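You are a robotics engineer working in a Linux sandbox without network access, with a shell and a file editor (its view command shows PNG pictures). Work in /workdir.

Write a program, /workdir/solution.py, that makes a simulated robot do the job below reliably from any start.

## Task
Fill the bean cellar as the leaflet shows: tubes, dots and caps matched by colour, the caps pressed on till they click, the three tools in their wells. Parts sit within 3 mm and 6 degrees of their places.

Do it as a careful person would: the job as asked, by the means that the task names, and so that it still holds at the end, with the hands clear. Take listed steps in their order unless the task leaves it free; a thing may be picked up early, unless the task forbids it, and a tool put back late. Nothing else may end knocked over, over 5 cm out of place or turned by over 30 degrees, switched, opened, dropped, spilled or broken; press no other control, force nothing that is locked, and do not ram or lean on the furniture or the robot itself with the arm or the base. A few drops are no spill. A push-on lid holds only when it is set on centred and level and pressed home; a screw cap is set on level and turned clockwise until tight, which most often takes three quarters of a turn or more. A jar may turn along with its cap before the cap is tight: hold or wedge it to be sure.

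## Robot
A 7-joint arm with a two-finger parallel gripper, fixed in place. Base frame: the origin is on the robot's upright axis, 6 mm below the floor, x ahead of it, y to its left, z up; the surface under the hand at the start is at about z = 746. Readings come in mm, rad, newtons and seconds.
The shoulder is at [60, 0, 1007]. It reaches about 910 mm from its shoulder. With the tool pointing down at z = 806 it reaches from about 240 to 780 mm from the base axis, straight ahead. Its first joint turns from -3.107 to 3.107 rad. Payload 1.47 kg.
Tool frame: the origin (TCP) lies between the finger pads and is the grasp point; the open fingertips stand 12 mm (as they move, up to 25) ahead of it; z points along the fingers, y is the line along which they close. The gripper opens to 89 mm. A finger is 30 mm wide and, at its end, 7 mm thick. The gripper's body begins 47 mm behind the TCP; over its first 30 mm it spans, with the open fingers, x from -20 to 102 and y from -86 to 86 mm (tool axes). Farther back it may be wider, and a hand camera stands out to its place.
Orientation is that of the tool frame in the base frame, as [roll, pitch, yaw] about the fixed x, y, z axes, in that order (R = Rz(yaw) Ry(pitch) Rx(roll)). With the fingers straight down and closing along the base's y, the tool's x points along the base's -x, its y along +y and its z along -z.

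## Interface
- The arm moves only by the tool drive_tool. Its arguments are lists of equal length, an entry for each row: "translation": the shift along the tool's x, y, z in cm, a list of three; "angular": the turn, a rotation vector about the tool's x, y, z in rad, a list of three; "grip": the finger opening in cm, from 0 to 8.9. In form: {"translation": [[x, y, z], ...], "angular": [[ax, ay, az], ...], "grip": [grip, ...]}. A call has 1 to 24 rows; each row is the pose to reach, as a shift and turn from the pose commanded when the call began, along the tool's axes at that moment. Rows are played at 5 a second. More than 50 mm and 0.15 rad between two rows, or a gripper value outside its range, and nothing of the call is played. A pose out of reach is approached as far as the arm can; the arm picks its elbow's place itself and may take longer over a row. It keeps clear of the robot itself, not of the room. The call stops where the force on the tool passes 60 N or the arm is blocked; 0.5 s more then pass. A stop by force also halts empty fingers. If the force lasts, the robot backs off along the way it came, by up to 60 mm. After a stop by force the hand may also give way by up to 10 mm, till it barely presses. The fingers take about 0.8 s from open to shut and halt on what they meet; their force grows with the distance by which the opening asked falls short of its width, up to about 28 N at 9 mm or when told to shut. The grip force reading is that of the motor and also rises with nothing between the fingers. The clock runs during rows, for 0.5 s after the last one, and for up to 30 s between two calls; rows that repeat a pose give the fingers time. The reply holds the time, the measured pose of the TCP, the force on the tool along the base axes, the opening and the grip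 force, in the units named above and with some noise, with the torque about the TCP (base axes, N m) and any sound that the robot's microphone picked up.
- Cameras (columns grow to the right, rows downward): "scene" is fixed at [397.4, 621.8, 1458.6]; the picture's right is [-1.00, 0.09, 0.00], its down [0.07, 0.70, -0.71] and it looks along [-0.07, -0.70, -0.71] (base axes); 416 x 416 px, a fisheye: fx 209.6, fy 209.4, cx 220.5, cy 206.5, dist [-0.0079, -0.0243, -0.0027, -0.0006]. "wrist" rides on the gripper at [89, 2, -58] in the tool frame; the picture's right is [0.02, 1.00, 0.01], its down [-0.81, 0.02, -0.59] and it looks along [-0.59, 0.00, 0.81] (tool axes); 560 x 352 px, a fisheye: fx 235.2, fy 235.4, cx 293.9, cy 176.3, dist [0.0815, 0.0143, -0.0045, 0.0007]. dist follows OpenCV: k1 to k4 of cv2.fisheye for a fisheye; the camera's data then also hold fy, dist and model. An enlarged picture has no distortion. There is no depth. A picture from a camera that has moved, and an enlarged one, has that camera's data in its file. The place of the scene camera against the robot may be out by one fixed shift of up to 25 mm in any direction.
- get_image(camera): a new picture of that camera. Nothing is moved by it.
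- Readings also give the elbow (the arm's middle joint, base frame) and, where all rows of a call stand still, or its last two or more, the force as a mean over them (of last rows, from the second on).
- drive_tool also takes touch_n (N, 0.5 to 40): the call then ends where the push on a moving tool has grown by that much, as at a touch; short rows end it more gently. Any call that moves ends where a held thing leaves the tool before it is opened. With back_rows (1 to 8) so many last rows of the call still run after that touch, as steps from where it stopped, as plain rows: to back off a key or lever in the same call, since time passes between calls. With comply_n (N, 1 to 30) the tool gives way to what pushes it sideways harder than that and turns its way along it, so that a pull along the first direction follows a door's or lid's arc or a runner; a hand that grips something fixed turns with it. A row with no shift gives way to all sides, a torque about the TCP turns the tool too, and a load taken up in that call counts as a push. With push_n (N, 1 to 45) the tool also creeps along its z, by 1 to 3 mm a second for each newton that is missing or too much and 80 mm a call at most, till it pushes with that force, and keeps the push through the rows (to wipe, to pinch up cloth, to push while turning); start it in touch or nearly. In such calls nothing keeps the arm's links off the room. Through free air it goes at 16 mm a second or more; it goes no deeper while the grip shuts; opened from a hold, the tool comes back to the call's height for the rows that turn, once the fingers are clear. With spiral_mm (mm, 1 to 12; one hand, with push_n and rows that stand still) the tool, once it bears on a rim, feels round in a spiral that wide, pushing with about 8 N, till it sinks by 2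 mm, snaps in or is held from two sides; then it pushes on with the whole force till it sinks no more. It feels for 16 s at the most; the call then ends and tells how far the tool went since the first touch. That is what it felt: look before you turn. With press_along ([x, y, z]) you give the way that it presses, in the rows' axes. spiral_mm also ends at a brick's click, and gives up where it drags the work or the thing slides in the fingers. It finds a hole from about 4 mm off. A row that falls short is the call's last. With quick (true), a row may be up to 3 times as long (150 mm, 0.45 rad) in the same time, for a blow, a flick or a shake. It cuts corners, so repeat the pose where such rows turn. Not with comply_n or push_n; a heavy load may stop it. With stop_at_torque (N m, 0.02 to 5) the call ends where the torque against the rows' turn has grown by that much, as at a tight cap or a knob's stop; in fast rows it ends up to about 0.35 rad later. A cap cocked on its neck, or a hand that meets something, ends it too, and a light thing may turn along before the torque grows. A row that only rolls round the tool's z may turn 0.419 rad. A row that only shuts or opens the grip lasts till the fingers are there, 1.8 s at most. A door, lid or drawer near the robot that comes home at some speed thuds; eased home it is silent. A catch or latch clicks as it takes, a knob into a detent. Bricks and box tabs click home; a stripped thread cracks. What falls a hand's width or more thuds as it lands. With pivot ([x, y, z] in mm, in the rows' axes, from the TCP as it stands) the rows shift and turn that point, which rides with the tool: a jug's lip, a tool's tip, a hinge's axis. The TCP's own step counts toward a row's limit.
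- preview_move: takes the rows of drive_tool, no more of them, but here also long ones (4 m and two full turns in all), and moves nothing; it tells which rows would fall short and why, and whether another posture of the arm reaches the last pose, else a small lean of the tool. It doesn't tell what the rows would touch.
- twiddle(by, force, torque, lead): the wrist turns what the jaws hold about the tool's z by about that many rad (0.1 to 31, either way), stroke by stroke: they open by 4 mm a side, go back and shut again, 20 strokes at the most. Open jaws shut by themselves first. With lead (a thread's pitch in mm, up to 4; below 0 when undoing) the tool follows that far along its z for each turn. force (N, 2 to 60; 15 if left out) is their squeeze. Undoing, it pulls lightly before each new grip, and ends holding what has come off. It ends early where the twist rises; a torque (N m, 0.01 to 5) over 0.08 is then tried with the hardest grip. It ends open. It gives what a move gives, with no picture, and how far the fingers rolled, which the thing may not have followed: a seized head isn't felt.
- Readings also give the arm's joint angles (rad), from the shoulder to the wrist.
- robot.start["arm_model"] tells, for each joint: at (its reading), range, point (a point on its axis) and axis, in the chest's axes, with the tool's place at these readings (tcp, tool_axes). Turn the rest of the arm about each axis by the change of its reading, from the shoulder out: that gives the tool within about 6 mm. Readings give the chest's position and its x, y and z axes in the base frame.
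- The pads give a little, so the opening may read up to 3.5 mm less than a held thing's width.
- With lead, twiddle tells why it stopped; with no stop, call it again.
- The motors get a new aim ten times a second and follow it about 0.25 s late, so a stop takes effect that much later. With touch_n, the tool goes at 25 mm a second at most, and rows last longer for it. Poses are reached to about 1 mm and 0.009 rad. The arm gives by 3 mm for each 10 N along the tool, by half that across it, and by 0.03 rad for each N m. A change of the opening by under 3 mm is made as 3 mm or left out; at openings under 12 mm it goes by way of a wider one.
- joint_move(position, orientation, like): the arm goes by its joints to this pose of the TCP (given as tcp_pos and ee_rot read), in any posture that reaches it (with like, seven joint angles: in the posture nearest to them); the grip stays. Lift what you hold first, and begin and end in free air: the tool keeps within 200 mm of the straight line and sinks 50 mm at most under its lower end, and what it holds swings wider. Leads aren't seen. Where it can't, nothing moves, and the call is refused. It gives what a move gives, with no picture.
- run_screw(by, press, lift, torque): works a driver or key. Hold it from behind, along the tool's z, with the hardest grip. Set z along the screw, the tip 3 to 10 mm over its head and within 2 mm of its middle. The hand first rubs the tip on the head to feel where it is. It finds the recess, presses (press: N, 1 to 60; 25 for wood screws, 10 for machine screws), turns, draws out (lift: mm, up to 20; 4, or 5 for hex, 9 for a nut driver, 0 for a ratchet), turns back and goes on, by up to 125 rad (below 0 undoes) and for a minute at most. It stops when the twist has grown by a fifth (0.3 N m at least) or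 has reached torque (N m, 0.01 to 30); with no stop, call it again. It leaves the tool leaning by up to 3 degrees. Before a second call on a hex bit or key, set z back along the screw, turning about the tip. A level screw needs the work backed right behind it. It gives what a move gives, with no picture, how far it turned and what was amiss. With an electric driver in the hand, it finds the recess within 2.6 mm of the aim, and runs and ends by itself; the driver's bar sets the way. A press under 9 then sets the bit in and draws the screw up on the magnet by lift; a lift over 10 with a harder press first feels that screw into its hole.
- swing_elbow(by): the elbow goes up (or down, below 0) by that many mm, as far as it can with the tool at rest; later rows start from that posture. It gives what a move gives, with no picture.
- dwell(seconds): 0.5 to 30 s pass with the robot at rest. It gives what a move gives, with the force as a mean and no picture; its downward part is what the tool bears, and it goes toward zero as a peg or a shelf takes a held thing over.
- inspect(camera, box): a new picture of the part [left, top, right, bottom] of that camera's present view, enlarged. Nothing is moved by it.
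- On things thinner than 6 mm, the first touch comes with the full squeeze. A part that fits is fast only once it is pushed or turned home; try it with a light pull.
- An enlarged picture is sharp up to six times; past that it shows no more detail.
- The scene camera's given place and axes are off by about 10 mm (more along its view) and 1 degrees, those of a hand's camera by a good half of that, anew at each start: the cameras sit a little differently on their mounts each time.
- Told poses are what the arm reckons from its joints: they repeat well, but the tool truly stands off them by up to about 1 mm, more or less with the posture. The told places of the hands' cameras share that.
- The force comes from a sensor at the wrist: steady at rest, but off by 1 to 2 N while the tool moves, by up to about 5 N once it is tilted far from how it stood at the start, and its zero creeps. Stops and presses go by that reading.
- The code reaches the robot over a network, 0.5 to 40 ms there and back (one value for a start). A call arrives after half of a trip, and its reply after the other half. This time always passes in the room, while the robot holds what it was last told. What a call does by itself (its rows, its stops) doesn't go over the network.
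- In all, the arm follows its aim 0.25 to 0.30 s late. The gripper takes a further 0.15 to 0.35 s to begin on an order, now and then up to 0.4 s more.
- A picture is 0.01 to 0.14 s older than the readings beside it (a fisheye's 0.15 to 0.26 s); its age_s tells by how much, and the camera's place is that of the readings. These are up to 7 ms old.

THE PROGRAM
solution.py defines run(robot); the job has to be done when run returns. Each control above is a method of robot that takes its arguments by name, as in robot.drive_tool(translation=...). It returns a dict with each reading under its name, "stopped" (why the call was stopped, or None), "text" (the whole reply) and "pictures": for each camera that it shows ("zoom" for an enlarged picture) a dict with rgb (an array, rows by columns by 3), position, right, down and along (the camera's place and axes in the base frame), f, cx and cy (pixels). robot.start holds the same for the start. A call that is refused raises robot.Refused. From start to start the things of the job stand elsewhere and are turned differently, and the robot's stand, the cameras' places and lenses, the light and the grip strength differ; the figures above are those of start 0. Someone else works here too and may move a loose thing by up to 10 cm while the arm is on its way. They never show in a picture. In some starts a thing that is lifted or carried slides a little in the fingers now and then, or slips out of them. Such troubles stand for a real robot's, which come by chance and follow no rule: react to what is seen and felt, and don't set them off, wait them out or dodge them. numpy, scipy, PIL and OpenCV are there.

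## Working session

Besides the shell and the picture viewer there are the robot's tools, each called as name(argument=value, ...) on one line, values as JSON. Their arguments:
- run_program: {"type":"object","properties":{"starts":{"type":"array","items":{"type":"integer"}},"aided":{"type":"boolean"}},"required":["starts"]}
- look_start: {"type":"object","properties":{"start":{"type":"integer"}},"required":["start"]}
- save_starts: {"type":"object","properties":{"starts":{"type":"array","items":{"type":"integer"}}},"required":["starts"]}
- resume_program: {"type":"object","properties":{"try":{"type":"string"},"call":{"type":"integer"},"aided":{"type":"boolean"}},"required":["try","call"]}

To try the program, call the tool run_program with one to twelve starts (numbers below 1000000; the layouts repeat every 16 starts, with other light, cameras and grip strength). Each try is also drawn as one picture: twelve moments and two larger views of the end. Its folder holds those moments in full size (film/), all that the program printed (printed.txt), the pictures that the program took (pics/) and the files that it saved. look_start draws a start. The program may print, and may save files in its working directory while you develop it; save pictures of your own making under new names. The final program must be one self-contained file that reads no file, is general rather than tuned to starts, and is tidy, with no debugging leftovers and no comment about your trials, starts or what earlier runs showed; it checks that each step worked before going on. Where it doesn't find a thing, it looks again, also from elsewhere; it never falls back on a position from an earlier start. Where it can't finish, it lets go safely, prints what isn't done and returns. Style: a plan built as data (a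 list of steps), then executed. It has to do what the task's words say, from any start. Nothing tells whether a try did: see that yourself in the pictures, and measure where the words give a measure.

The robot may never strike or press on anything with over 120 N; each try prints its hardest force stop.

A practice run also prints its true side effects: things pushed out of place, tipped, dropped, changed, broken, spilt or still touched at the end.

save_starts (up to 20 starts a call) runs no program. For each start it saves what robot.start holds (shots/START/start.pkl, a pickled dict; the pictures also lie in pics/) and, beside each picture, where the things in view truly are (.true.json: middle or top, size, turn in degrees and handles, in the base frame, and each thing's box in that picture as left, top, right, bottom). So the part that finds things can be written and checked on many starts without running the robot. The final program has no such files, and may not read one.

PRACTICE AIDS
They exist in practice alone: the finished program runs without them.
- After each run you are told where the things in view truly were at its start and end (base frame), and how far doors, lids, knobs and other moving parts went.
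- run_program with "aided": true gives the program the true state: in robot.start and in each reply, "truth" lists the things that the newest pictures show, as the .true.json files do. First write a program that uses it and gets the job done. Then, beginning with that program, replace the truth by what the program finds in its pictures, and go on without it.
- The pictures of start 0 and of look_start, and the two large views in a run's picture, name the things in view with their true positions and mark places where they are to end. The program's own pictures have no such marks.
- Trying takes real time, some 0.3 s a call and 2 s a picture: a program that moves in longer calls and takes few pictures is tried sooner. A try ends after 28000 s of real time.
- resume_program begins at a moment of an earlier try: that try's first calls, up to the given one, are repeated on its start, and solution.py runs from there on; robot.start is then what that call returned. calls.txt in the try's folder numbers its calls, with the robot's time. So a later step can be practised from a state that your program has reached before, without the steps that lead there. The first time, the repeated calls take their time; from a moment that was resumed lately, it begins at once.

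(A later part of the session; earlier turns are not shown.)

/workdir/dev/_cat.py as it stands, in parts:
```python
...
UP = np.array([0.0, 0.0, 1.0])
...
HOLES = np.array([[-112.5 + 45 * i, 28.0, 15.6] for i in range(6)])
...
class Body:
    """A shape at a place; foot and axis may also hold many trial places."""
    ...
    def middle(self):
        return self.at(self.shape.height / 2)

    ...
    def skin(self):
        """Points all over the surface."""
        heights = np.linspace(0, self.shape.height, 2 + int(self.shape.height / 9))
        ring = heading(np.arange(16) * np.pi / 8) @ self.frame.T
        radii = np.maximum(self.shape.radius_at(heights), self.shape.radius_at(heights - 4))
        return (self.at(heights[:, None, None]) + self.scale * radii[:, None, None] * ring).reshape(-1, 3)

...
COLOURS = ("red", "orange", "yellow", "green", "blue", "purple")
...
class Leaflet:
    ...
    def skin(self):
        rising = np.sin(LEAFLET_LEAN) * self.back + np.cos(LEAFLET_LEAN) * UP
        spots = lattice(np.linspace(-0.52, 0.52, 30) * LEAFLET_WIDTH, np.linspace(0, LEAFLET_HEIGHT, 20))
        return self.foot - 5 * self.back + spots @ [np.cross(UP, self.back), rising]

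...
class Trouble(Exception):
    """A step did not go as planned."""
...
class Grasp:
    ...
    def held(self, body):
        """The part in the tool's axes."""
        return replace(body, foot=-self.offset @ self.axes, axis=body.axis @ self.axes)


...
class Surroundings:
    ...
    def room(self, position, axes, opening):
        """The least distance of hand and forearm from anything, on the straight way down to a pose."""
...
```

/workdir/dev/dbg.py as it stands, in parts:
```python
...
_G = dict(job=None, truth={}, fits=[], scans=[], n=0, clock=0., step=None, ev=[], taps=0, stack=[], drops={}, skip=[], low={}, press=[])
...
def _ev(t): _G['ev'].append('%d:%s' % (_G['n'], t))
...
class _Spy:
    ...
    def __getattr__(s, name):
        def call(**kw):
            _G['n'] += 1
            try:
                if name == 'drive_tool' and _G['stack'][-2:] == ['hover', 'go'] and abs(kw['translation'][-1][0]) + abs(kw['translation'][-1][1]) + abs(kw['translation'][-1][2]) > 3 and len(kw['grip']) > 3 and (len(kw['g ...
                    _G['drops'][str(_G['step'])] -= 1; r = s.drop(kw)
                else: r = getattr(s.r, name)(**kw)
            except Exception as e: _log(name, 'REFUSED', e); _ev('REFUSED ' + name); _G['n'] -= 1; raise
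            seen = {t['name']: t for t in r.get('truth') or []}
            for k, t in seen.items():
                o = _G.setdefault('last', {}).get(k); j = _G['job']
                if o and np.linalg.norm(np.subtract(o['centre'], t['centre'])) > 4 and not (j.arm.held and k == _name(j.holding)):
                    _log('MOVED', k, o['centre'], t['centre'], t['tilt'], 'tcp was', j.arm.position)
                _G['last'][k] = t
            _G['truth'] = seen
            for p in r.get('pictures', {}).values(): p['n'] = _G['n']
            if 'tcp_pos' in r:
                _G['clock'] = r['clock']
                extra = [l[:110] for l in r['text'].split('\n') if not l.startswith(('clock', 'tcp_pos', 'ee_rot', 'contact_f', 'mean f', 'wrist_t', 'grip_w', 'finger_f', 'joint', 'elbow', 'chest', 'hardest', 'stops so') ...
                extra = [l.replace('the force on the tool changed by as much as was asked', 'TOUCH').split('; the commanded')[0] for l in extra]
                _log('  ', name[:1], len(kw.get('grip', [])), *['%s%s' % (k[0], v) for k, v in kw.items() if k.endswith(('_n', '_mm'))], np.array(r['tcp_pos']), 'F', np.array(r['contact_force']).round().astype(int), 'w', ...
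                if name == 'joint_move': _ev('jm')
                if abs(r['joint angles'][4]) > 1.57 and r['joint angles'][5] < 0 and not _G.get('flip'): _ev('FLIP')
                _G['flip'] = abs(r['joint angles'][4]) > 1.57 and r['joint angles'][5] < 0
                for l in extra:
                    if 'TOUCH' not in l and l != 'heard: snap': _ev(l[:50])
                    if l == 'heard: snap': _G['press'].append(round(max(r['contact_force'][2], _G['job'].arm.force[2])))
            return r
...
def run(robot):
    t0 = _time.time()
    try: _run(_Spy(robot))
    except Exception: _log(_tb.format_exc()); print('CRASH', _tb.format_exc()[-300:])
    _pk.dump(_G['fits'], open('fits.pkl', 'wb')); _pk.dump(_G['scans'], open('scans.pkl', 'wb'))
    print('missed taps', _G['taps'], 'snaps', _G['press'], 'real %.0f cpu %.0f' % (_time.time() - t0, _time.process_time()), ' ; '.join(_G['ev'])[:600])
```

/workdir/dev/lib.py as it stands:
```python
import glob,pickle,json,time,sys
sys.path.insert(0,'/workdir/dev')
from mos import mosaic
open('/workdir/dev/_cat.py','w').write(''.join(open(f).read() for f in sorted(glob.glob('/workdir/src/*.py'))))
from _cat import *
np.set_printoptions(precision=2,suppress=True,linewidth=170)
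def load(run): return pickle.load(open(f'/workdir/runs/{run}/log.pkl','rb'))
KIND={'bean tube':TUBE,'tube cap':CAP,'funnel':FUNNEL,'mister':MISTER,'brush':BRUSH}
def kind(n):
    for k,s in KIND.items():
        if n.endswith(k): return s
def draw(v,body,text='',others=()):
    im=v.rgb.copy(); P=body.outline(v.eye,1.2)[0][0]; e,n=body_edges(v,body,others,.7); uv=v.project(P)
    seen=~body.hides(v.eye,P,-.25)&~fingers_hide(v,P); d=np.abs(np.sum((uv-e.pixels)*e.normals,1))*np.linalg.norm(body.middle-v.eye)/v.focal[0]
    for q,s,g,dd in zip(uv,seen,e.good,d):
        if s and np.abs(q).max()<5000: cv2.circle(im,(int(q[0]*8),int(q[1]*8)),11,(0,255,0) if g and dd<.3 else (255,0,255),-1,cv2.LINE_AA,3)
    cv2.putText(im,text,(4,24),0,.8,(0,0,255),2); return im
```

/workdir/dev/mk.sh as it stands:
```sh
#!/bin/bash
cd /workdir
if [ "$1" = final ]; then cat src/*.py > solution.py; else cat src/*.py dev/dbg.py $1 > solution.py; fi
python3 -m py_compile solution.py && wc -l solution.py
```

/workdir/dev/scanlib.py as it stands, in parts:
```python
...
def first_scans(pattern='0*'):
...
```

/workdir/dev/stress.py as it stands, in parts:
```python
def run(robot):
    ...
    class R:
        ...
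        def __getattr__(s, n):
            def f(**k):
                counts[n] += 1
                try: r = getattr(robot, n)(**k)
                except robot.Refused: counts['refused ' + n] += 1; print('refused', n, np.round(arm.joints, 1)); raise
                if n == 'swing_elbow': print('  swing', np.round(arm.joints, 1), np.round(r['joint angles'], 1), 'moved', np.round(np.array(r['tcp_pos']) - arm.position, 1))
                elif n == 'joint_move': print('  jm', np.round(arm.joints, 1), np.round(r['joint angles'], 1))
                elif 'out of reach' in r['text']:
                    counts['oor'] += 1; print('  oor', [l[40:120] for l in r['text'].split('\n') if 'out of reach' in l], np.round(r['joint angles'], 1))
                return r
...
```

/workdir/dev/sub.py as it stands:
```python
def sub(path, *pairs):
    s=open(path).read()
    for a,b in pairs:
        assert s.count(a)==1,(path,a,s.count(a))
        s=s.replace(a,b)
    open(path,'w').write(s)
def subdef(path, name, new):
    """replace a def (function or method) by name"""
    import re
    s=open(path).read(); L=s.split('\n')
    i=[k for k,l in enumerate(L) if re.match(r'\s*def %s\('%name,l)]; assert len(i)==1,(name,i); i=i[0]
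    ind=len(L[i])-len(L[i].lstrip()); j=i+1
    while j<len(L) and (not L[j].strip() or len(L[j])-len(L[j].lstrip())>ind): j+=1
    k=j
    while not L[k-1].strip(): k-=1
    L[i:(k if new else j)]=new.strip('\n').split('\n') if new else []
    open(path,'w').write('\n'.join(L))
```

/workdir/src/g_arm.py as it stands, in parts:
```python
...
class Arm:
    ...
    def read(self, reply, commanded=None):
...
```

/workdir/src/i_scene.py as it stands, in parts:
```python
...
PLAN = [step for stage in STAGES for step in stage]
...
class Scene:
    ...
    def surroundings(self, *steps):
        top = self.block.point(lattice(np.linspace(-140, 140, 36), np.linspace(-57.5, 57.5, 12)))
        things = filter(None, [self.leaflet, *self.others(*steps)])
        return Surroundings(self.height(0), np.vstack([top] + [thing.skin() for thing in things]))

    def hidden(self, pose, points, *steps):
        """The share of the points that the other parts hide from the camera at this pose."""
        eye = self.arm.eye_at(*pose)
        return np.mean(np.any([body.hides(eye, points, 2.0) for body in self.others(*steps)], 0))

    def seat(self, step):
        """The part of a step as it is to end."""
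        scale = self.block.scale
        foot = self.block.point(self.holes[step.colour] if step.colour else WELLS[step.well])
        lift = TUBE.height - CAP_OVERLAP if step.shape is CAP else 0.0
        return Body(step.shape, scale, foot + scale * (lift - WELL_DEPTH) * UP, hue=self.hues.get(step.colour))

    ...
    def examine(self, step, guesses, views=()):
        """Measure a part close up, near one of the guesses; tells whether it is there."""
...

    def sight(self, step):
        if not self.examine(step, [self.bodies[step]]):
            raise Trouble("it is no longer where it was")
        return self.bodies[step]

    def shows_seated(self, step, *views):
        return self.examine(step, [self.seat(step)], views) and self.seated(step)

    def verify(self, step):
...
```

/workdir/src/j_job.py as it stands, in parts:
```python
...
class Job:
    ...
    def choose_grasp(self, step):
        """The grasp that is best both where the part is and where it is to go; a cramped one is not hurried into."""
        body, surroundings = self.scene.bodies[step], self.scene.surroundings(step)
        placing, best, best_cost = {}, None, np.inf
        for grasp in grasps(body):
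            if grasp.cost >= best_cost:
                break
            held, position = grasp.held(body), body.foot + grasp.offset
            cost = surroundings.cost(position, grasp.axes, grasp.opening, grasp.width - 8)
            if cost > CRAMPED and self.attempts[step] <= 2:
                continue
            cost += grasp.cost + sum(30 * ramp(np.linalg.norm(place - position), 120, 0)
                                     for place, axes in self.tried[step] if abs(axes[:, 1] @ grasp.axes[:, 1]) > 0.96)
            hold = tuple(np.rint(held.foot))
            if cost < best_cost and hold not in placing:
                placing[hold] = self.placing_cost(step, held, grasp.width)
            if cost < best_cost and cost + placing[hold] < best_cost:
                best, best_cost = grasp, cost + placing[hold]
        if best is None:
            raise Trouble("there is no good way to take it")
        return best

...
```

```bash
cd /workdir && dev/mk.sh final && grep -v "   d \|viewpoints\|block True\|best \[" runs/026_start135/trace.txt | awk -F'[][ ]' '$2>=700 && $2<=800' | cut -c1-170 | grep -v "measure confirm" | head -50; echo; grep -v "   d \|viewpoints\|block True\|best \[" runs/026_start150/trace.txt | awk -F'[][ ]' '$2>=960 && $2<=1040' | cut -c1-170 | grep -v "measure confirm" | head -40
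```

```text
1893 solution.py
[701 1515s] grasp [180.  23.  99.] az 56 open 48 room 9.9
[704 1522s] measure reach_for cap 0.82 d [-0.2  0.5 -0. ] ax [ 0.1 -0. ] mid [371.6 460.7 749.9] /180 T[371 462 751]/180
[706 1527s] measure reach_for cap 0.85 d [0.4 1.1 0.8] ax [ 0.1 -0.2] mid [371.4 459.5 749.1] /180 T[371 462 751]/180
[707 1530s] TROUBLE reach_for something was in the way
[707 1530s] PERFORM blue cap
[707 1530s] grasp [-180.    0.   81.] az 81 open 48 room 53.9
[711 1536s] measure reach_for cap 0.96 d [-0.8 -0.9 -1.4] ax [-0.  0.] mid [138.5 484.1 764.5] /0 T[138 484 766]/0
[713 1540s] measure reach_for cap 0.99 d [-0.6 -0.3 -0.2] ax [-0. -0.] mid [137.9 484.  764.8] /0 T[138 484 766]/0
[715 1543s] measure reach_for cap 0.97 d [ 0.  -0.2 -0.3] ax [-0.1  0. ] mid [138.  483.9 764.7] /0 T[138 484 766]/0
[721 1554s] measure gauge_held cap 0.83 d [-0.4 -0.1 -0.7] ax [0.2 0. ] mid [534.7 282.6 876.6] /0 T[534 284 878]/0
[721 1554s] held [-0.3  0.1 27.1] 0.4 mid [534.7 282.6 876.6] T[534 284 878]/0
[723 1554s] measure verify tube 0.87 d [ 0.4  0.  -0.3] ax [-0.   0.2] mid [535.5 282.5 794. ] /0 T[535 283 795]/0
[727 1560s] ENTER blue cap
[728 1560s] measure gauge_held cap 0.76 d [0.2 0.3 0.4] ax [0. 0.] mid [534.9 283.1 852.9] /0 T[535 284 854]/0
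[728 1560s] held [-0.5 -0.3 27. ] 0.5 mid [535.  282.9 852.6] T[535 284 854]/0
[728 1560s] measure line_up tube 0.87 d [ 0.3  0.  -0. ] ax [-0.   0.2] mid [535.3 282.5 794.3] /0 T[535 284 854]/0
[730 1565s] depth 7.81 off [-0.  -0.5]
[730 1565s] depth 7.81 off [-0.  -0.5]
[731 1567s] depth 11.01 off [-0.5 -0.1]
[734 1571s] measure verify cap 0.95 d [-0.2  1.   0.8] ax [-0.1  0. ] mid [534.8 283.5 834. ] /0 T[535 284 835]/0
[734 1571s] PRESS blue cap
[743 1586s] PERFORM purple cap
[743 1586s] grasp [180.   0.  38.] az 72 open 48 room 13.5
[747 1593s] measure reach_for cap 0.97 d [-0.5 -2.  -0.7] ax [-0.1 -0. ] mid [188.7 393.  765.1] /0 T[188 393 766]/0
[748 1593s] MOVED purple tube cap [188.0, 393.0, 766.0] [223.0, 487.0, 766.0] 0 tcp was [189.9 395.  886. ]
[749 1597s] measure reach_for cap 0.00 d [ 4.7  6.3 -3.8] ax [-0.  0.] mid [193.3 399.3 761.2] /0 T[223 487 766]/0
[749 1597s] TROUBLE reach_for it is no longer where it was
[749 1597s] PERFORM purple cap
[749 1597s] SEEK purple cap
[749 1597s] CONFIRM purple cap
[769 1631s] CONFIRM purple cap
[781 1658s] REFIND_BLOCK
[784 1669s] grasp [-180.   -0.   54.] az 71 open 48 room 10.5
[787 1674s] measure reach_for cap 0.88 d [-0.3 -0.4  0. ] ax [-0.  0.] mid [223.9 486.4 765. ] /0 T[223 487 766]/0
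[789 1679s] measure reach_for cap 0.75 d [-0.1  0.3 -0.3] ax [-0.  0.] mid [223.8 486.7 764.6] /0 T[223 487 766]/0
[791 1682s] measure reach_for cap 0.38 d [0.  0.1 0.1] ax [-0. -0.] mid [224.1 487.  765. ] /0 T[223 487 766]/0
[791 1682s] TROUBLE reach_for it is no longer where it was
[791 1682s] PERFORM purple cap
[791 1682s] SEEK purple cap
[791 1682s] CONFIRM purple cap

[967 2098s] REFIND_BLOCK
[970 2110s]    j 0 [ 503.2  183.6 1051.6] F [0 0 0] w 88.9 J [-0.  -0.1 -0.   1.3 -0. ] T[476 197 786]/180
[972 2112s] grasp [180. -46.  77.] az 25 open 50 room -1.4
[975 2119s] measure reach_for cap 0.83 d [-0.3  0.7  0.7] ax [-0.1 -0. ] mid [475.8 196.8 784.7] /180 T[476 197 786]/180
[976 2122s] TROUBLE reach_for something was in the way
[976 2122s] PERFORM yellow cap
[976 2122s] SEEK yellow cap
[976 2122s] CONFIRM yellow cap
[988 2143s] REFIND_BLOCK
[991 2155s] grasp [180.   0.  86.] az 69 open 50 room 23.7
[994 2160s] measure reach_for cap 0.96 d [-0.1 -0.1 -0.1] ax [0.  0.1] mid [221.1 409.5 761.4] /0 T[221 410 762]/0
[995 2160s] MOVED yellow tube cap [221.0, 410.0, 762.0] [280.0, 444.0, 762.0] 0 tcp was [221.5 409.2 881.6]
[996 2165s] measure reach_for cap 0.00 d [-6.  6. -4.] ax [ 0. -0.] mid [215.1 415.6 757.5] /0 T[280 444 762]/0
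[996 2165s] TROUBLE reach_for it is no longer where it was
[996 2165s] PERFORM yellow cap
[996 2165s] SEEK yellow cap
[996 2165s] CONFIRM yellow cap
[1016 2199s] CONFIRM yellow cap
[1027 2227s] REFIND_BLOCK
[1030 2239s] grasp [180.   0.  21.] az 64 open 50 room 8.4
[1033 2244s] measure reach_for cap 0.99 d [-0.3 -0.1  0. ] ax [0.1 0. ] mid [279.3 443.3 761.5] /0 T[280 444 762]/0
[1035 2249s] measure reach_for cap 0.69 d [ 0.1  0.2 -0.5] ax [-0. -0.] mid [279.5 443.4 761. ] /0 T[280 444 762]/0
[1037 2251s] measure reach_for cap 0.27 d [-0.4 -0.2 -0.2] ax [ 0. -0.] mid [279.6 443.4 761.3] /0 T[280 444 762]/0
[1037 2251s] TROUBLE reach_for it is no longer where it was
[1037 2251s] PERFORM red cap
[1037 2251s] SEEK red cap
[1037 2251s] CONFIRM red cap
```

```bash
cd /workdir && cat src/f_fit.py
```

```text
# ---------------------------------------------------------------- measuring parts


def nudged(body, frame, by):
    """The body shifted by[:3] along the frame's axes and leant by[3:] (degrees) about its x and y."""
    by = np.asarray(by, float)
    axis = Rotation.from_rotvec(np.radians(by[..., 3:]) @ frame[:, :2].T).apply(body.axis)
    pivot = body.at(body.shape.grip_at) + by[..., :3] @ frame.T
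    return replace(body, foot=pivot - body.scale * body.shape.grip_at * axis, axis=axis)


def body_edges(view, body, others, span):
    """Edges near the body's outline; also which of the outline's points should show."""
    points, tangents = (part[0] for part in body.outline(view.eye, 1.2))
    outward = unit(np.cross(tangents, view.eye - points))
    pixels, step, offsets, colours = edge_profiles(view, points, outward, span)
    slope = ndimage.gaussian_filter1d(np.sqrt(colours), 4.5 / span, axis=1, order=1) * 30 / span
    offset, height = crest(np.linalg.norm(slope, axis=2) * np.exp(-(offsets / span) ** 2), offsets)
    seen = np.all((pixels > 3) & (pixels < view.size - 4), 1)
    seen &= ~body.hides(view.eye, points, -0.25) & ~fingers_hide(view, points)
    for other in others:
        seen &= ~other.hides(view.eye, points, 1.0)
    along = unit(view.project(points + 0.1 * tangents) - pixels)
    return Edges(pixels + step * offset[:, None], along[:, ::-1] * (1, -1), seen & (height > 0.7)), seen


def shade_score(view, trials):
    """Per trial place: how much darker the black spot is than the lightest (0 to 1; 1 if seen end on)."""
    values = []
    for height in trials.shape.shaded:
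        pixels = view.project(trials.paint_points(view.eye, height, trials.shape.radius_at(height)))
        values.append(sample(view.rgb, pixels).max(2).mean(1) + 3)
    side_on = np.linalg.norm(np.cross(trials.axis, unit(view.eye - trials.middle)), axis=-1)
    return np.maximum(ramp(np.max(values, 0) / values[-1], 1.2, 2.0), ramp(side_on, 0.45, 0.35))


def colour_weight(view, trials):
    return 0.4 + 0.6 * (shade_score if trials.shape.shaded else tint_score)(view, trials)


def extent(normals):
    """The number of edge points, counted less the more they all run the same way."""
    return 2 * np.sqrt(max(np.linalg.det(normals.T @ normals), 0))


def refine(view, body, frame, spread, start, others=()):
    """Fit a nudge of the body to the edges, each number kept near 0 within its spread.

    Returns the fitted body and its match: the share of its outline that lies on an edge.
    """
    by = np.asarray(start, float)
    pixels_per_mm = view.pixels_per_mm(body.middle)
    for span in (2.0, 1.2, 0.7):
        edges, seen = body_edges(view, nudged(body, frame, by), others, span)
        if edges.good.sum() < 20:
            return nudged(body, frame, by), 0.0

        def misfit(x):
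            return edges.misfit(view, nudged(body, frame, x).outline(view.eye, 1.2)[0][0]) / pixels_per_mm

        def cost(x):
            error = misfit(x) / (0.2 * span)
            return np.concatenate([0.35 * np.sign(error) * np.sqrt(np.log1p(error ** 2)), x / spread])

        by = least_squares(cost, by, method="lm", diff_step=1e-4, max_nfev=90).x
    fitted, roughness = nudged(body, frame, by), body.shape.roughness
    found = unit(sample(edge_field(view, 1.2 * roughness * pixels_per_mm), edges.pixels))
    on_edge = (np.abs(misfit(by)) < roughness) & (agreement(found, edges.normals)[edges.good] > 0.75)
    share = extent(edges.normals[edges.good][on_edge]) / max(extent(edges.normals[seen]), 55)
    return fitted, share * colour_weight(view, fitted)[0]


def unobstructed(view, body, others):
    """The view without the parts that stand in front of the body."""
    outline = body.shown_outline(view.eye)
    return view.without([other.skin() for other in others
                         if isinstance(other, Body) and other.hides(view.eye, outline, 0.0).any()])


def likely_places(views, guess, others):
    """The two places that suit all the views best, for a part that is near the guess but may be turned otherwise."""
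    views = [unobstructed(view, guess, others) for view in views]
    fields = [edge_field(view, view.pixels_per_mm(guess.middle)) for view in views]

    def best(trials):
        scores = sum(outline_score(view, edges, trials) for view, edges in zip(views, fields))
        return scores.max(), trials.pick(scores.argmax())

    def polish(body):
        for size in (2.0, 2.0, 1.0, 1.0):
            score, body = best(nudged(body, body.frame, size * lattice(*[(-1, 0, 1)] * 3, *[(-3, 0, 3)] * 2)))
        return score, body

    shifts = lattice(*[np.arange(-7.5, 7.6, 2.5)] * 2, np.arange(-9, 9.1, 3))
    rough = [best(replace(body, foot=body.foot + shifts)) for body in guess.lookalikes()]
    return [body for _, body in best_distinct([polish(body) for _, body in best_distinct(rough, 8, 4)], 2, 4)]


def measure(view, body, frame, nudges, spread, others=()):
    """Try the nudges on the body, refine the best few and return the best fit with its share."""
    view, trials = unobstructed(view, body, others), nudged(body, frame, nudges)
    edges = edge_field(view, 0.6 * view.pixels_per_mm(body.middle))
    scores = outline_score(view, edges, trials, 3.5) * colour_weight(view, trials)
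    fits = []
    for _ in range(4):
        start = nudges[scores.argmax()]
        scores[np.abs(nudges - start).max(1) < 2.5] = -1
        fits.append(refine(view, body, frame, spread, start + 1e-2, others))
    return max(fits, key=lambda fit: fit[1])


def locate(view, guess, others):
    """Measure a part that is within a few mm of the guess, and stands straight if the guess does."""
    if guess.slant < 0.02:
        ticks = np.arange(-6, 6.1, 1.5)
        nudges, lean = lattice(ticks, ticks, (-4, 0, 4), [0], [0]), 0.3
    else:
        ticks = np.arange(-4.5, 4.6, 1.5)
        nudges, lean = lattice(ticks, ticks, ticks, (-5, 0, 5), (-5, 0, 5)), 10
    return measure(view, guess, guess.frame, nudges, np.array([10, 10, 10, lean, lean]), others)


def weigh(views, guess, others):
    """How much the views speak for a part near the guess, and the best (match, view, body) among them."""
    evidence, best = 0.0, (guess.shape.fair_match, None, guess)
    for view in views:
        body, match = locate(view, best[2], others)
        evidence += max(match - guess.shape.fair_match, -0.15) * len(body.shown_outline(view.eye))
        best = max(best, (match, view, body), key=lambda fit: fit[0])
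    return evidence, best


def settle(view, body, level, others):
    """Measure the body again, given that it rests at this height."""
    body = body.straight() if body.slant < 0.07 else body
    sight = body.middle - view.eye
    guess = replace(body, foot=body.foot + sight * (level - body.bottom) / min(sight[2], -50))
    return refine(view, guess, np.eye(3), np.array([10, 10, 0.05, 0.1, 0.1]), np.full(5, 0.01), others)
```

```bash
cd /workdir && python3 dev/showfit.py 026_start135:787,789,791,791r 026_start150:1033,1035,1037,1037r; cat dev/showfit.py | head -40; grep -v "   d \|viewpoints\|block True\|best \[" runs/026_start135/trace.txt | awk -F'[][ ]' '$2>=800 && $2<=900' | cut -c1-170 | grep -v "measure confirm" | head -30
```

```text
import sys; sys.path.insert(0,'/workdir/dev')
from lib import *
import pickle
from PIL import Image
SH={s.name:s for s in (TUBE,CAP,FUNNEL,MISTER,BRUSH)}
def dec(e): return Block(*e[1:]) if e[0]=='block' else Body(SH[e[0]],*e[1:])
def picfile(run,n):
    ns=[int(l.split()[0]) for l in open(f'/workdir/runs/{run}/calls.txt') if 'inspect' in l or 'get_image' in l]
    fs=sorted([p for p in glob.glob(f'/workdir/runs/{run}/pics/*.png') if not p.split('/')[-1].startswith('000_')],key=lambda p:int(p.split('/')[-1].split('_')[0]))
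    assert len(ns)==len(fs),(len(ns),len(fs))
    return fs[ns.index(n)]
def fitview(run,f):
    fn=picfile(run,f['pic'].get('n',f['n']))
    return View({**f['pic'],'rgb':np.array(Image.open(fn).convert('RGB'))},f['fix'])
if __name__=='__main__':
    ims=[]
    for a in sys.argv[1:]:
        run,ns=a.split(':'); fits=pickle.load(open(f'/workdir/runs/{run}/fits.pkl','rb'))
        for n in ns.split(','):
            raw=n.endswith('r'); n=int(n.rstrip('r'))
            f=[f for f in fits if f['n']==n][-1]; v=fitview(run,f)
            ims.append(v.rgb if raw else draw(v,dec(f['fit']),'%.2f'%f['share'],[dec(o) for o in f['others']]))
    mosaic(ims,'/tmp/m.png',min(len(ims),4),400)
[803 1702s] REFIND_BLOCK
[806 1713s] grasp [-180.   -0.   20.] az 71 open 48 room 10.4
[809 1718s] measure reach_for cap 0.86 d [-0.3 -0.1 -0.1] ax [-0.1  0.1] mid [223.9 486.5 764.9] /0 T[223 487 766]/0
[811 1722s] measure reach_for cap 0.60 d [-0.  -0.  -0.2] ax [-0.1  0. ] mid [223.9 486.5 764.8] /0 T[223 487 766]/0
[811 1722s] TROUBLE reach_for it is no longer where it was
[811 1722s] PERFORM purple cap
[811 1722s] SEEK purple cap
[811 1722s] CONFIRM purple cap
[823 1743s] REFIND_BLOCK
[826 1754s] grasp [-180.   -0.   37.] az 71 open 48 room 18.8
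[829 1760s] measure reach_for cap 0.81 d [-0.2 -0.3 -0.3] ax [-0.   0.1] mid [223.8 486.2 764.7] /0 T[223 487 766]/0
[831 1764s] measure reach_for cap 0.73 d [-0.   0.4 -0.2] ax [0. 0.] mid [223.9 486.7 764.8] /0 T[223 487 766]/0
[833 1767s] measure reach_for cap 0.21 d [ 1.7 -1.7  0.2] ax [-0. -0.] mid [225.6 485.  765. ] /0 T[223 487 766]/0
[833 1767s] TROUBLE reach_for it is no longer where it was
[833 1767s] PERFORM purple cap
[833 1767s] SEEK purple cap
[833 1767s] CONFIRM purple cap
[845 1788s] REFIND_BLOCK
[848 1800s] grasp [-180.   -6.   71.] az 71 open 48 room 4.0
[851 1805s] measure reach_for cap 0.93 d [0.  0.2 0.3] ax [-0.  0.] mid [224.2 486.8 765.3] /0 T[223 487 766]/0
[853 1810s] measure reach_for cap 0.90 d [-0.4 -0.5 -0.6] ax [0.  0.1] mid [223.7 486.3 764.4] /0 T[223 487 766]/0
[855 1813s] measure reach_for cap 0.85 d [-0.3 -0.1 -0.8] ax [0.  0.1] mid [223.6 486.6 764.2] /0 T[223 487 766]/0
[860 1823s] measure gauge_held cap 0.83 d [-0.8  0.3 -0.5] ax [0.1 0.2] mid [557.5 247.4 876.3] /1 T[557 248 878]/0
[860 1823s] held [-4.  -0.3 27.9] 5.6 mid [557.9 247.1 876.7] T[557 248 878]/0
[862 1823s] measure verify tube 0.92 d [0.1 0.4 0. ] ax [0.  0.1] mid [557.7 246.5 794.4] /0 T[557 247 795]/0
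[866 1829s] ENTER purple cap
[867 1829s] measure gauge_held cap 0.85 d [-0.4 -0.  -0.3] ax [ 0.2 -0.1] mid [556.7 246.6 851.9] /0 T[556 247 853]/0
[867 1829s] held [-4.1 -0.3 28. ] 5.6 mid [556.9 246.4 852.2] T[556 247 853]/0
[867 1829s] measure line_up tube 0.92 d [0.4 0.4 0.9] ax [ 0.2 -0. ] mid [558.  246.6 795.3] /0 T[556 247 853]/0
[869 1834s] depth 8.53 off [ 0.  -0.2]
```

View /tmp/m.png

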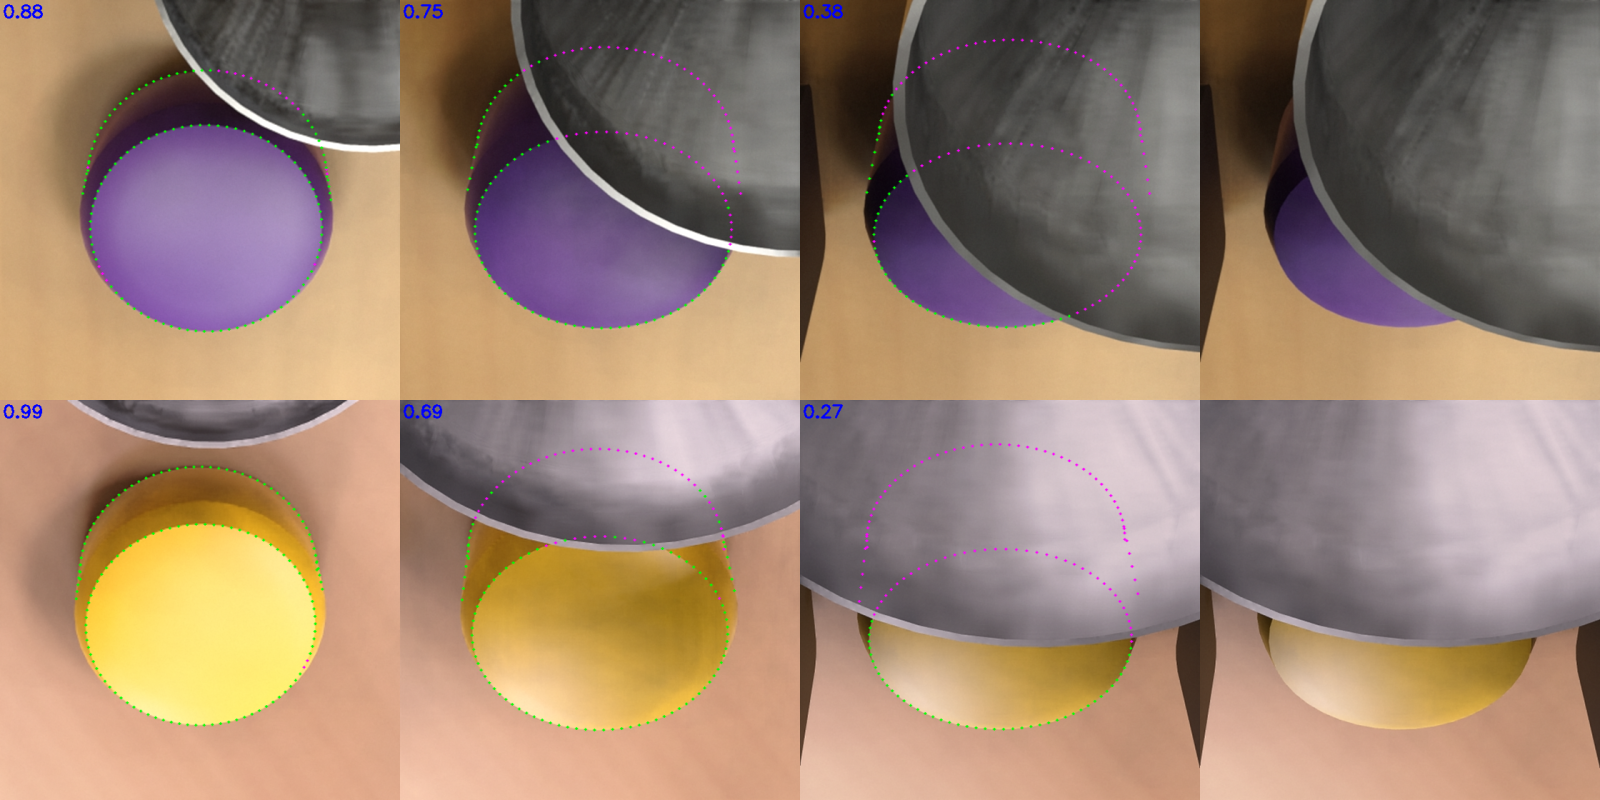

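```bash
cd /workdir && cat src/d_shapes.py | sed -n 1,178p
```

```text
# ---------------------------------------------------------------- the parts


@dataclass(frozen=True)
class Shape:
    """A round part at scale 1; heights count from its foot."""
    name: str
    profile: tuple      # (height, radius) from foot to top
    rings: tuple        # (height, radius) of the edges that run round it
    sides: tuple        # spans of height over which its flanks show
    paints: tuple       # (height, radius, look) of telling spots
    grip_from: float    # height that the fingertips reach down to
    grip_at: float      # height at which the pads bear
    grip_lying: tuple   # such heights for when it lies on its side, the best first
    lying_slope: float = 0.0
    roughness: float = 0.3  # how far its true edges may stray from these
    fair_match: float = 0.42  # of its outline; chance edges stay under it
    max_lean: float = 2.2  # more for a part that can come to rest on its head
    tinted: tuple = ()  # (height, radius) of spots that have the part's own colour
    shaded: tuple = ()  # heights of some light spots and, last, of a black one

    @property
    def height(self):
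        return self.profile[-1][0]

    @property
    def width(self):
        return 2 * max(r for _, r in self.profile)

    def radius_at(self, height):
        return np.interp(height, *zip(*self.profile), left=-1, right=-1)


TUBE = Shape("tube", ((0, 15.0), (88, 15.0)),
             rings=((0, 14.0), (40, 15.2), (64, 15.2), (87.7, 15.0), (88.2, 13.55)), sides=((3, 86),),
             paints=((52, 15, "vivid"), (76, 0, "dark")), grip_from=54, grip_at=71,
             grip_lying=(60, 71, 82, 48, 32, 18, 6), tinted=((43, 15), (61, 15)))
CAP = Shape("cap", ((0, 17.9), (12, 17.9), (16.5, 16.25), (18, 0.1)),
            rings=((0.2, 17.9), (0, 16.2), (0.9, 15.25), (16.45, 16.22)), sides=((1, 12),),
            paints=((17, 10, "vivid"), (17, -10, "vivid")), grip_from=2.5, grip_at=8, grip_lying=(8,),
            fair_match=0.63, max_lean=np.pi, tinted=((9, 8), (9, -8)))
FUNNEL = Shape("funnel", ((0, 9.5), (28, 9.5), (50, 25.0), (60, 25.0)),
               rings=((0, 9.5), (50, 25.0), (60, 25.0), (60.1, 24.2)), sides=((2, 27), (51, 59)),
               paints=((60, 10, "grey"), (60, -14, "grey")), grip_from=36, grip_at=55, grip_lying=(55, 12),
               lying_slope=0.3, max_lean=np.pi)
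MISTER = Shape("mister", ((0, 10.0), (1.5, 11.0), (50, 11.0), (52.5, 9.0), (52.6, 7.5), (64, 7.5), (64.1, 5.4),
                          (73, 5.4), (74, 4.9)),
               rings=((1.5, 11.0), (50, 11.0), (64, 7.45), (74, 4.7)), sides=((3, 48), (65, 73)),
               paints=((32, 6, "pale"), (69, 0, "dark")), grip_from=34, grip_at=42,
               grip_lying=(42, 30, 18, 6), shaded=(20, 42, 58, 69))
BRUSH = Shape("brush", ((0, 6.95), (50, 6.95), (50.1, 7.4), (62, 7.4), (62.1, 7.05), (77, 10.0), (84, 9.9)),
              rings=((0, 6.95), (50, 7.4), (62, 7.3), (84, 9.6)), sides=((2, 49), (51, 61), (64, 76), (78, 83)),
              paints=((80, 0, "dark"), (72, 3, "dark"), (45, 3, "warm")), grip_from=46, grip_at=80,
              grip_lying=(50, 80, 36, 20, 6), roughness=0.48, shaded=(20, 34, 44, 68))


@dataclass(frozen=True, eq=False)
class Body:
    """A shape at a place; foot and axis may also hold many trial places."""
    shape: Shape
    scale: float
    foot: np.ndarray
    axis: np.ndarray = field(default_factory=UP.copy)
    hue: float = None

    def at(self, height):
        return self.foot + self.scale * height * self.axis

    @property
    def middle(self):
        return self.at(self.shape.height / 2)

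    @property
    def lean(self):
        return angle_between(self.axis, UP)

    @property
    def slant(self):
        """How far it is from standing straight, on its foot or on its head."""
        return min(self.lean, np.pi - self.lean)

    @property
    def frame(self):
        return swing(UP, unit(self.axis + 1e-6))

    @property
    def bottom(self):
        return self.skin()[:, 2].min()

    @property
    def top(self):
        return self.skin()[:, 2].max()

    def straight(self):
        return self.turned(np.sign(self.axis[2]) * UP, self.shape.height / 2)

    def turned(self, axis, pivot):
        return replace(self, foot=self.at(pivot) - self.scale * pivot * axis, axis=axis)

    def lookalikes(self):
        """The places that are easily taken for this one: end for end or, if it is squat, turned any way."""
        if self.shape.height < 1.5 * self.shape.width:
            return [self.turned(axis, self.shape.height / 2) for axis in directions(0.35)]
        pivot = np.mean([height for height, _ in self.shape.tinted] or self.shape.height / 2)
        axes = [self.frame @ axis for axis in cones([(0, 1), (0.2, 6), (np.pi - 0.2, 6), (np.pi, 1)])]
        return [self.turned(axis, pivot) for axis in axes if angle_between(axis, UP) <= self.shape.max_lean]

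    def resting(self, ground, axis):
        """With its middle over points on the ground, and touching that ground."""
        level = np.hypot(axis[0], axis[1])
        lift = max(size * level - height * axis[2] for height, size in self.shape.profile)
        shift = self.scale * at_height(-self.shape.height / 2 * axis, lift)
        return replace(self, foot=ground + shift, axis=axis)

    def moved(self, axes, shift):
        return replace(self, foot=self.foot @ axes.T + shift, axis=self.axis @ axes.T)

    def pick(self, index):
        return replace(self, foot=self.foot[index], axis=np.broadcast_to(self.axis, self.foot.shape)[index])

    def skin(self):
        """Points all over the surface."""
        heights = np.linspace(0, self.shape.height, 2 + int(self.shape.height / 9))
        ring = heading(np.arange(16) * np.pi / 8) @ self.frame.T
        radii = np.maximum(self.shape.radius_at(heights), self.shape.radius_at(heights - 4))
        return (self.at(heights[:, None, None]) + self.scale * radii[:, None, None] * ring).reshape(-1, 3)

    def hides(self, eye, points, margin):
        """Whether the body, grown by a margin, stands between the points and the eye."""
        local = (sight_lines(eye, points) - self.foot) / self.scale
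        height = local @ self.axis
        off_axis = np.sqrt(np.maximum(np.sum(local ** 2, -1) - height ** 2, 0))
        solid = self.shape.radius_at(np.clip(height, 0, self.shape.height)) + margin
        return np.any((off_axis < solid) & (height > -margin) & (height < self.shape.height + margin), 1)

    def facing(self, eye):
        """Per place: foot, axis, the ways towards and past the eye, and the eye's distance and height."""
        foot = np.atleast_2d(self.foot)[:, None]
        axis = np.broadcast_to(self.axis, foot[:, 0].shape)[:, None]
        height = np.sum((eye - foot) * axis, -1, keepdims=True)
        across = eye - foot - height * axis
        distance = np.linalg.norm(across, axis=-1, keepdims=True) + 1e-6
        return foot, axis, across / distance, np.cross(axis, across / distance), distance, height

    def outline(self, eye, spacing):
        """Points and tangents of the edges, per place, about spacing mm apart."""
        height, size, angle, side, slope = outline_table(self.shape, spacing)
        foot, axis, towards, past, distance, eye_height = self.facing(eye)
        height, size = self.scale * height, self.scale * size
        grazing = np.arccos(np.clip((size + slope * (eye_height - height)) / distance, -1, 1))
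        angle = np.where(side == 0, angle, side * grazing)
        out = np.cos(angle) * towards + np.sin(angle) * past
        return foot + height * axis + size * out, np.where(side == 0, np.cross(axis, out), axis + slope * out)

    def shown_outline(self, eye):
        points = self.outline(eye, 6.0)[0][0]
        return points[~self.hides(eye, points, -0.3)]

    def paint_points(self, eye, height, size):
        foot, axis, towards, past, _, _ = self.facing(eye)
        angle = np.array([-0.6, 0.0, 0.6])[:, None]
        return foot + self.scale * (height * axis + size * (np.cos(angle) * towards + np.sin(angle) * past))


@functools.lru_cache(maxsize=None)
def outline_table(shape, spacing):
    """Columns of height, radius, angle, flank (-1, 1, or 0 on a ring) and slope for an outline."""
    rows = []
    for height, size in shape.rings:
        count = max(8, int(2 * np.pi * size / spacing))
        rows += [(height, size, 2 * np.pi * i / count, 0, 0) for i in range(count)]
    for low, high in shape.sides:
        slope = (shape.radius_at(high) - shape.radius_at(low)) / (high - low)
        for height in np.linspace(low, high, max(2, int((high - low) / (1.5 * spacing)))):
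            rows += [(height, shape.radius_at(height), 0, side, slope) for side in (-1, 1)]
    return np.array(rows).T[..., None]
```

```bash
cd /workdir && ls dev; grep -l choose_grasp dev/*.py; for f in $(grep -l choose_grasp dev/t*.py); do echo "== $f"; head -50 $f; done | head -120
```

```text
_cat.py
base0.py
c14.npy
capbias.py
dbg.py
drops.py
exp1.py
exp2.py
exp3.py
exp4.py
final_v1.py
fits.pkl
geo1.py
geo2.py
geo3.py
geo4.py
geo5.py
leaf.py
leaf2.py
leaf3.py
leafrun.py
lib.py
mk.sh
mos.py
scanlib.py
showfit.py
showraw.py
src_v1
stations.py
stress.py
sub.py
t1.py
t10.py
t11.py
t12.py
t13.py
t14.py
t15.py
t16.py
t17.py
t18.py
t19.py
t2.py
t20.py
t21.py
t21s.py
t3.py
t4.py
t5.py
t6.py
t7.py
t8.py
t9.py
tm.sh
tr.sh
dev/_cat.py
dev/dbg.py
dev/final_v1.py
dev/t7.py
dev/t8.py
== dev/t7.py
from lib import *
import types
for run in ['005_start16','005_start19','005_start25','005_start12','005_start20']:
    L=load(run); T=L[0]['all']; fix,b=pickle.load(open(f'runs/{run}/cal.pkl','rb')); V=[]
    for p in L:
        if p['tag']=='survey':
            a=types.SimpleNamespace(position=p['tcp'],axes=p['R'],width=p['width'],fix=fix); V.append(Arm.view_of(a,p))
    t0=time.time(); sc=Scene(types.SimpleNamespace(held=None)); sc.block=Block(b.top,b.yaw,b.scale); sc.holes=dict(zip(COLOURS,HOLES))
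    sc.scan=lambda *a: Survey(V,sc.others()); sc.survey()
    print(run,' '.join('%s%s:%.0f/%.0f'%(str(s)[:2],s.shape.name[0],np.linalg.norm((B.middle-t)[:2]),(B.middle-t)[2]) for s,B in sc.bodies.items() for t in [[t['centre'] for n,t in T.items() if kind(n) is s.shape and n.startswith(s.colour or '')][0]]),'%.0fs'%(time.time()-t0))
    j=Job.__new__(Job); j.scene=sc; j.tried=collections.defaultdict(list); t0=time.time()
    print('   ',[round(float(j.choose_grasp(s).cost)) for s in PLAN],'%.1fs'%(time.time()-t0))
s=PLAN[-1]; B=sc.bodies.pop(s); t0=time.time(); print(B.middle,[(c.middle,c.lean) for c in sc.candidates(s,*sc.scan_round(B.middle))],time.time()-t0)
== dev/t8.py
from scanlib import *
for run,V,b,T in first_scans(sys.argv[1] if len(sys.argv)>1 else '0*'):
    st=pickle.load(open('/workdir/shots/0/start.pkl','rb')); j=Job(types.SimpleNamespace(start=st)); sc=j.scene
    t0=time.time(); sc.block=b; sc.holes=dict(zip(COLOURS,HOLES)); sc.go=lambda *a:None; it=itertools.cycle(V); j.arm.snapshot=lambda:next(it)
    import _cat; _cat.SURVEY_STATIONS=[(0,400)]*len(V)
    sc.survey()
    print(run,' '.join('%s%s:%.0f'%(str(s)[:2],s.shape.name[0],np.linalg.norm((B.middle-t)[:2])) for s,B in sc.bodies.items() for t in [[t['centre'] for n,t in T.items() if kind(n) is s.shape and n.startswith(s.colour or '')][0]]),'%.0fs'%(time.time()-t0))
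    t0=time.time(); out=[]
    for s in PLAN:
        try:
            g=j.choose_grasp(s); h=g.held(sc.bodies[s]); c,ax=j.choose_upright_pose(s,sc.seat(s).foot,h,g.width)
            out.append('%.0f/%.0f/%.0f@%.0f'%(g.cost,sc.surroundings(s).room(sc.bodies[s].foot+g.offset,g.axes,g.opening),c,np.degrees(wrap(np.arctan2(ax[1,0],ax[0,0])-b.yaw))))
        except Trouble: out.append('X')
        sc.bodies[s]=sc.seat(s)
    print('   ',*out,'%.1fs'%(time.time()-t0),[len(sc.viewpoints(s,sc.seat(s))) for s in PLAN[::5]])
```

```bash
cd /workdir && python3 - <<'E'
import sys; sys.path.insert(0,'dev')
from sub import *
subdef('src/i_scene.py', 'sight', '''    def sight(self, step):
        """The part as it now stands; where others hide it from here, as it was last seen."""
        body = self.bodies[step]
        obscured = self.obscured(step, (self.arm.position, self.arm.axes))
        if not self.examine(step, [body]) and obscured < 0.4:
            raise Trouble("it is no longer where it was")
        return self.bodies.setdefault(step, body)
''')
sub('src/i_scene.py', ('''    def seat(self, step):
''', '''    def obscured(self, step, pose):
        """The same for the upper half of a part."""
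        body = self.bodies[step]
        points = body.skin()[::3]
        return self.hidden(pose, points[points[:, 2] > body.middle[2]], step)

    def seat(self, step):
'''))
sub('src/j_job.py', ('''            hold = tuple(np.rint(held.foot))
''', '''            if cost < best_cost:
                cost += 100 * max(0, self.scene.obscured(step, (position, grasp.axes)) - 0.2)
            hold = tuple(np.rint(held.foot))
'''))
E
cat dev/scanlib.py | head -30
cat > dev/t22.py <<'E'
from scanlib import *
import _cat
seen=set()
st=pickle.load(open('/workdir/shots/0/start.pkl','rb'))
for run,V,b,T in first_scans('0*'):
    lay=int(run.split('start')[1])%16
    if lay in seen or len(T)<16: continue
    seen.add(lay); res=[]
    for mode in (0,1):
        j=Job(types.SimpleNamespace(start=st)); sc=j.scene; sc.block=b; sc.holes=dict(zip(COLOURS,HOLES))
        for s in PLAN:
            t=[t['centre'] for n,t in T.items() if kind(n) is s.shape and n.startswith(s.colour or '')][0]
            sc.bodies[s]=Body(s.shape,b.scale,np.array(t)-b.scale*s.shape.height/2*UP)
        real=sc.obscured
        if not mode: sc.obscured=lambda *a:0
        t0=time.time(); out=[]
        for s in PLAN:
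            try:
                g=j.choose_grasp(s); p=sc.bodies[s].foot+g.offset
                out.append('%.0f/%.0f/%.1f'%(g.cost,min(99,sc.surroundings(s).room(p,g.axes,g.opening)),real(s,(p,g.axes))))
            except Trouble: out.append('X')
            sc.bodies[s]=sc.seat(s)
        res.append(out)
    print(lay,'%.1fs'%(time.time()-t0),'X' in res[1] and 'X!' or '',['%s: %s -> %s'%(s,a,c) for s,a,c in zip(PLAN,*res) if a!=c])
E
python3 dev/t22.py
```

```text
from showfit import *
import types
def scan_views(run,sc):
    V=[]
    for p in sc['pics']:
        pic={**p,'rgb':np.array(Image.open(picfile(run,p['n'])).convert('RGB'))}
        pos,ax,w=p['hand']; V.append(Arm.view_of(types.SimpleNamespace(position=pos,axes=ax,width=w,fix=sc['fix']),pic))
    return V
def first_scans(pattern='0*'):
    for run in ['005_start16','005_start19','005_start25','005_start12','005_start20']:
        if not glob.fnmatch.fnmatch(run,pattern): continue
        L=load(run); fix,b=pickle.load(open(f'/workdir/runs/{run}/cal.pkl','rb'))
        V=[Arm.view_of(types.SimpleNamespace(position=p['tcp'],axes=p['R'],width=p['width'],fix=fix),p) for p in L if p['tag']=='survey']
        yield run,V,Block(b.top,b.yaw,b.scale),L[0]['all']
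    for f in sorted(glob.glob(f'/workdir/runs/{pattern}/scans.pkl')):
        run=f.split('/')[-2]; S=pickle.load(open(f,'rb'))
        if S: yield run,scan_views(run,S[0]),dec(S[0]['block']),S[0]['truth']
0 3.1s  []
3 1.8s  []
9 2.3s  []
12 3.0s  []
4 2.8s  []
6 2.4s  []
5 1.9s  []
7 3.3s  []
8 3.3s  []
10 2.5s  []
11 2.0s  []
13 3.9s  []
1 2.3s  []
2 3.0s  []
14 3.1s  []
15 2.8s  []
```

```bash
cd /workdir; for d in runs/0*; do [ -f $d/printed.txt ] || continue; grep -q DROP $d/printed.txt && continue; s=$(grep -h "slipped\|no longer" $d/printed.txt | tr '\n' ';' | cut -c1-150); [ -n "$s" ] && echo "$(basename $d): $s $(grep -h 'Not done\|is filled' $d/printed.txt | cut -c1-60)"; done; python3 - <<'E'
import sys; sys.path.insert(0,'/workdir/dev')
from sub import *
s=open('/workdir/dev/dbg.py').read()
if "'swing_elbow'" not in s:
    sub('/workdir/dev/dbg.py', ("                if name == 'joint_move': _ev('jm')\n", "                if name == 'joint_move': _ev('jm')\n                if name == 'swing_elbow': _G['sw'] = _G.get('sw', 0) + 1\n"), ("print('missed taps', _G['taps'],", "print('swings', _G.get('sw'), 'missed taps', _G['taps'],"))
E
dev/mk.sh
```

```text
009_start6:     raise Trouble("it slipped out of the fingers");<run_path>.Trouble: it slipped out of the fingers;done 12 missed taps 17 real 894 202:the tool went 
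012_start35: orange cap, attempt 1: it is no longer where it was; The bean cellar is filled.
012_start36: purple tube, attempt 3: it is no longer where it was;purple tube, attempt 6: it is no longer where it was;purple tube, attempt 7: it is no longer wher Not done: purple tube, red cap, orange cap, yellow cap, gree
012_start37: purple tube, attempt 3: it is no longer where it was;purple tube, attempt 4: it is no longer where it was;purple tube, attempt 6: it is no longer wher Not done: purple tube, red cap, orange cap, yellow cap, gree
012_start40: blue tube, attempt 1: it is no longer where it was;blue tube, attempt 2: it is no longer where it was;blue tube, attempt 6: it is no longer where it w Not done: orange cap, yellow cap, green cap, blue cap, purpl
012_start41: orange tube, attempt 3: it is no longer where it was;orange tube, attempt 4: it is no longer where it was;orange tube, attempt 5: it is no longer wher Not done: orange tube, orange cap, yellow cap, green cap, bl
013_start26: orange cap: it is no longer where it was; The bean cellar is filled.
013_start41: red cap: it is no longer where it was; The bean cellar is filled.
013_start53: purple cap: it slipped out of the fingers; The bean cellar is filled.
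014_start17: brush: it slipped out of the fingers; The bean cellar is filled.
014_start28: red tube: it slipped out of the fingers; Not done: red tube, orange tube, yellow tube, green tube, bl
014_start31: yellow cap: it is no longer where it was; The bean cellar is filled.
014_start39: purple cap: it is no longer where it was; The bean cellar is filled.
016_start101: orange cap: it is no longer where it was; The bean cellar is filled.
016_start107: red cap: it is no longer where it was;green cap: it slipped out of the fingers; The bean cellar is filled.
016_start99: yellow cap: it is no longer where it was; The bean cellar is filled.
017_start111: blue cap: it slipped out of the fingers;purple cap: it is no longer where it was; Not done: blue cap, funnel, mister, brush
023_start114: green cap: it is no longer where it was; The bean cellar is filled.
2013 solution.py
```

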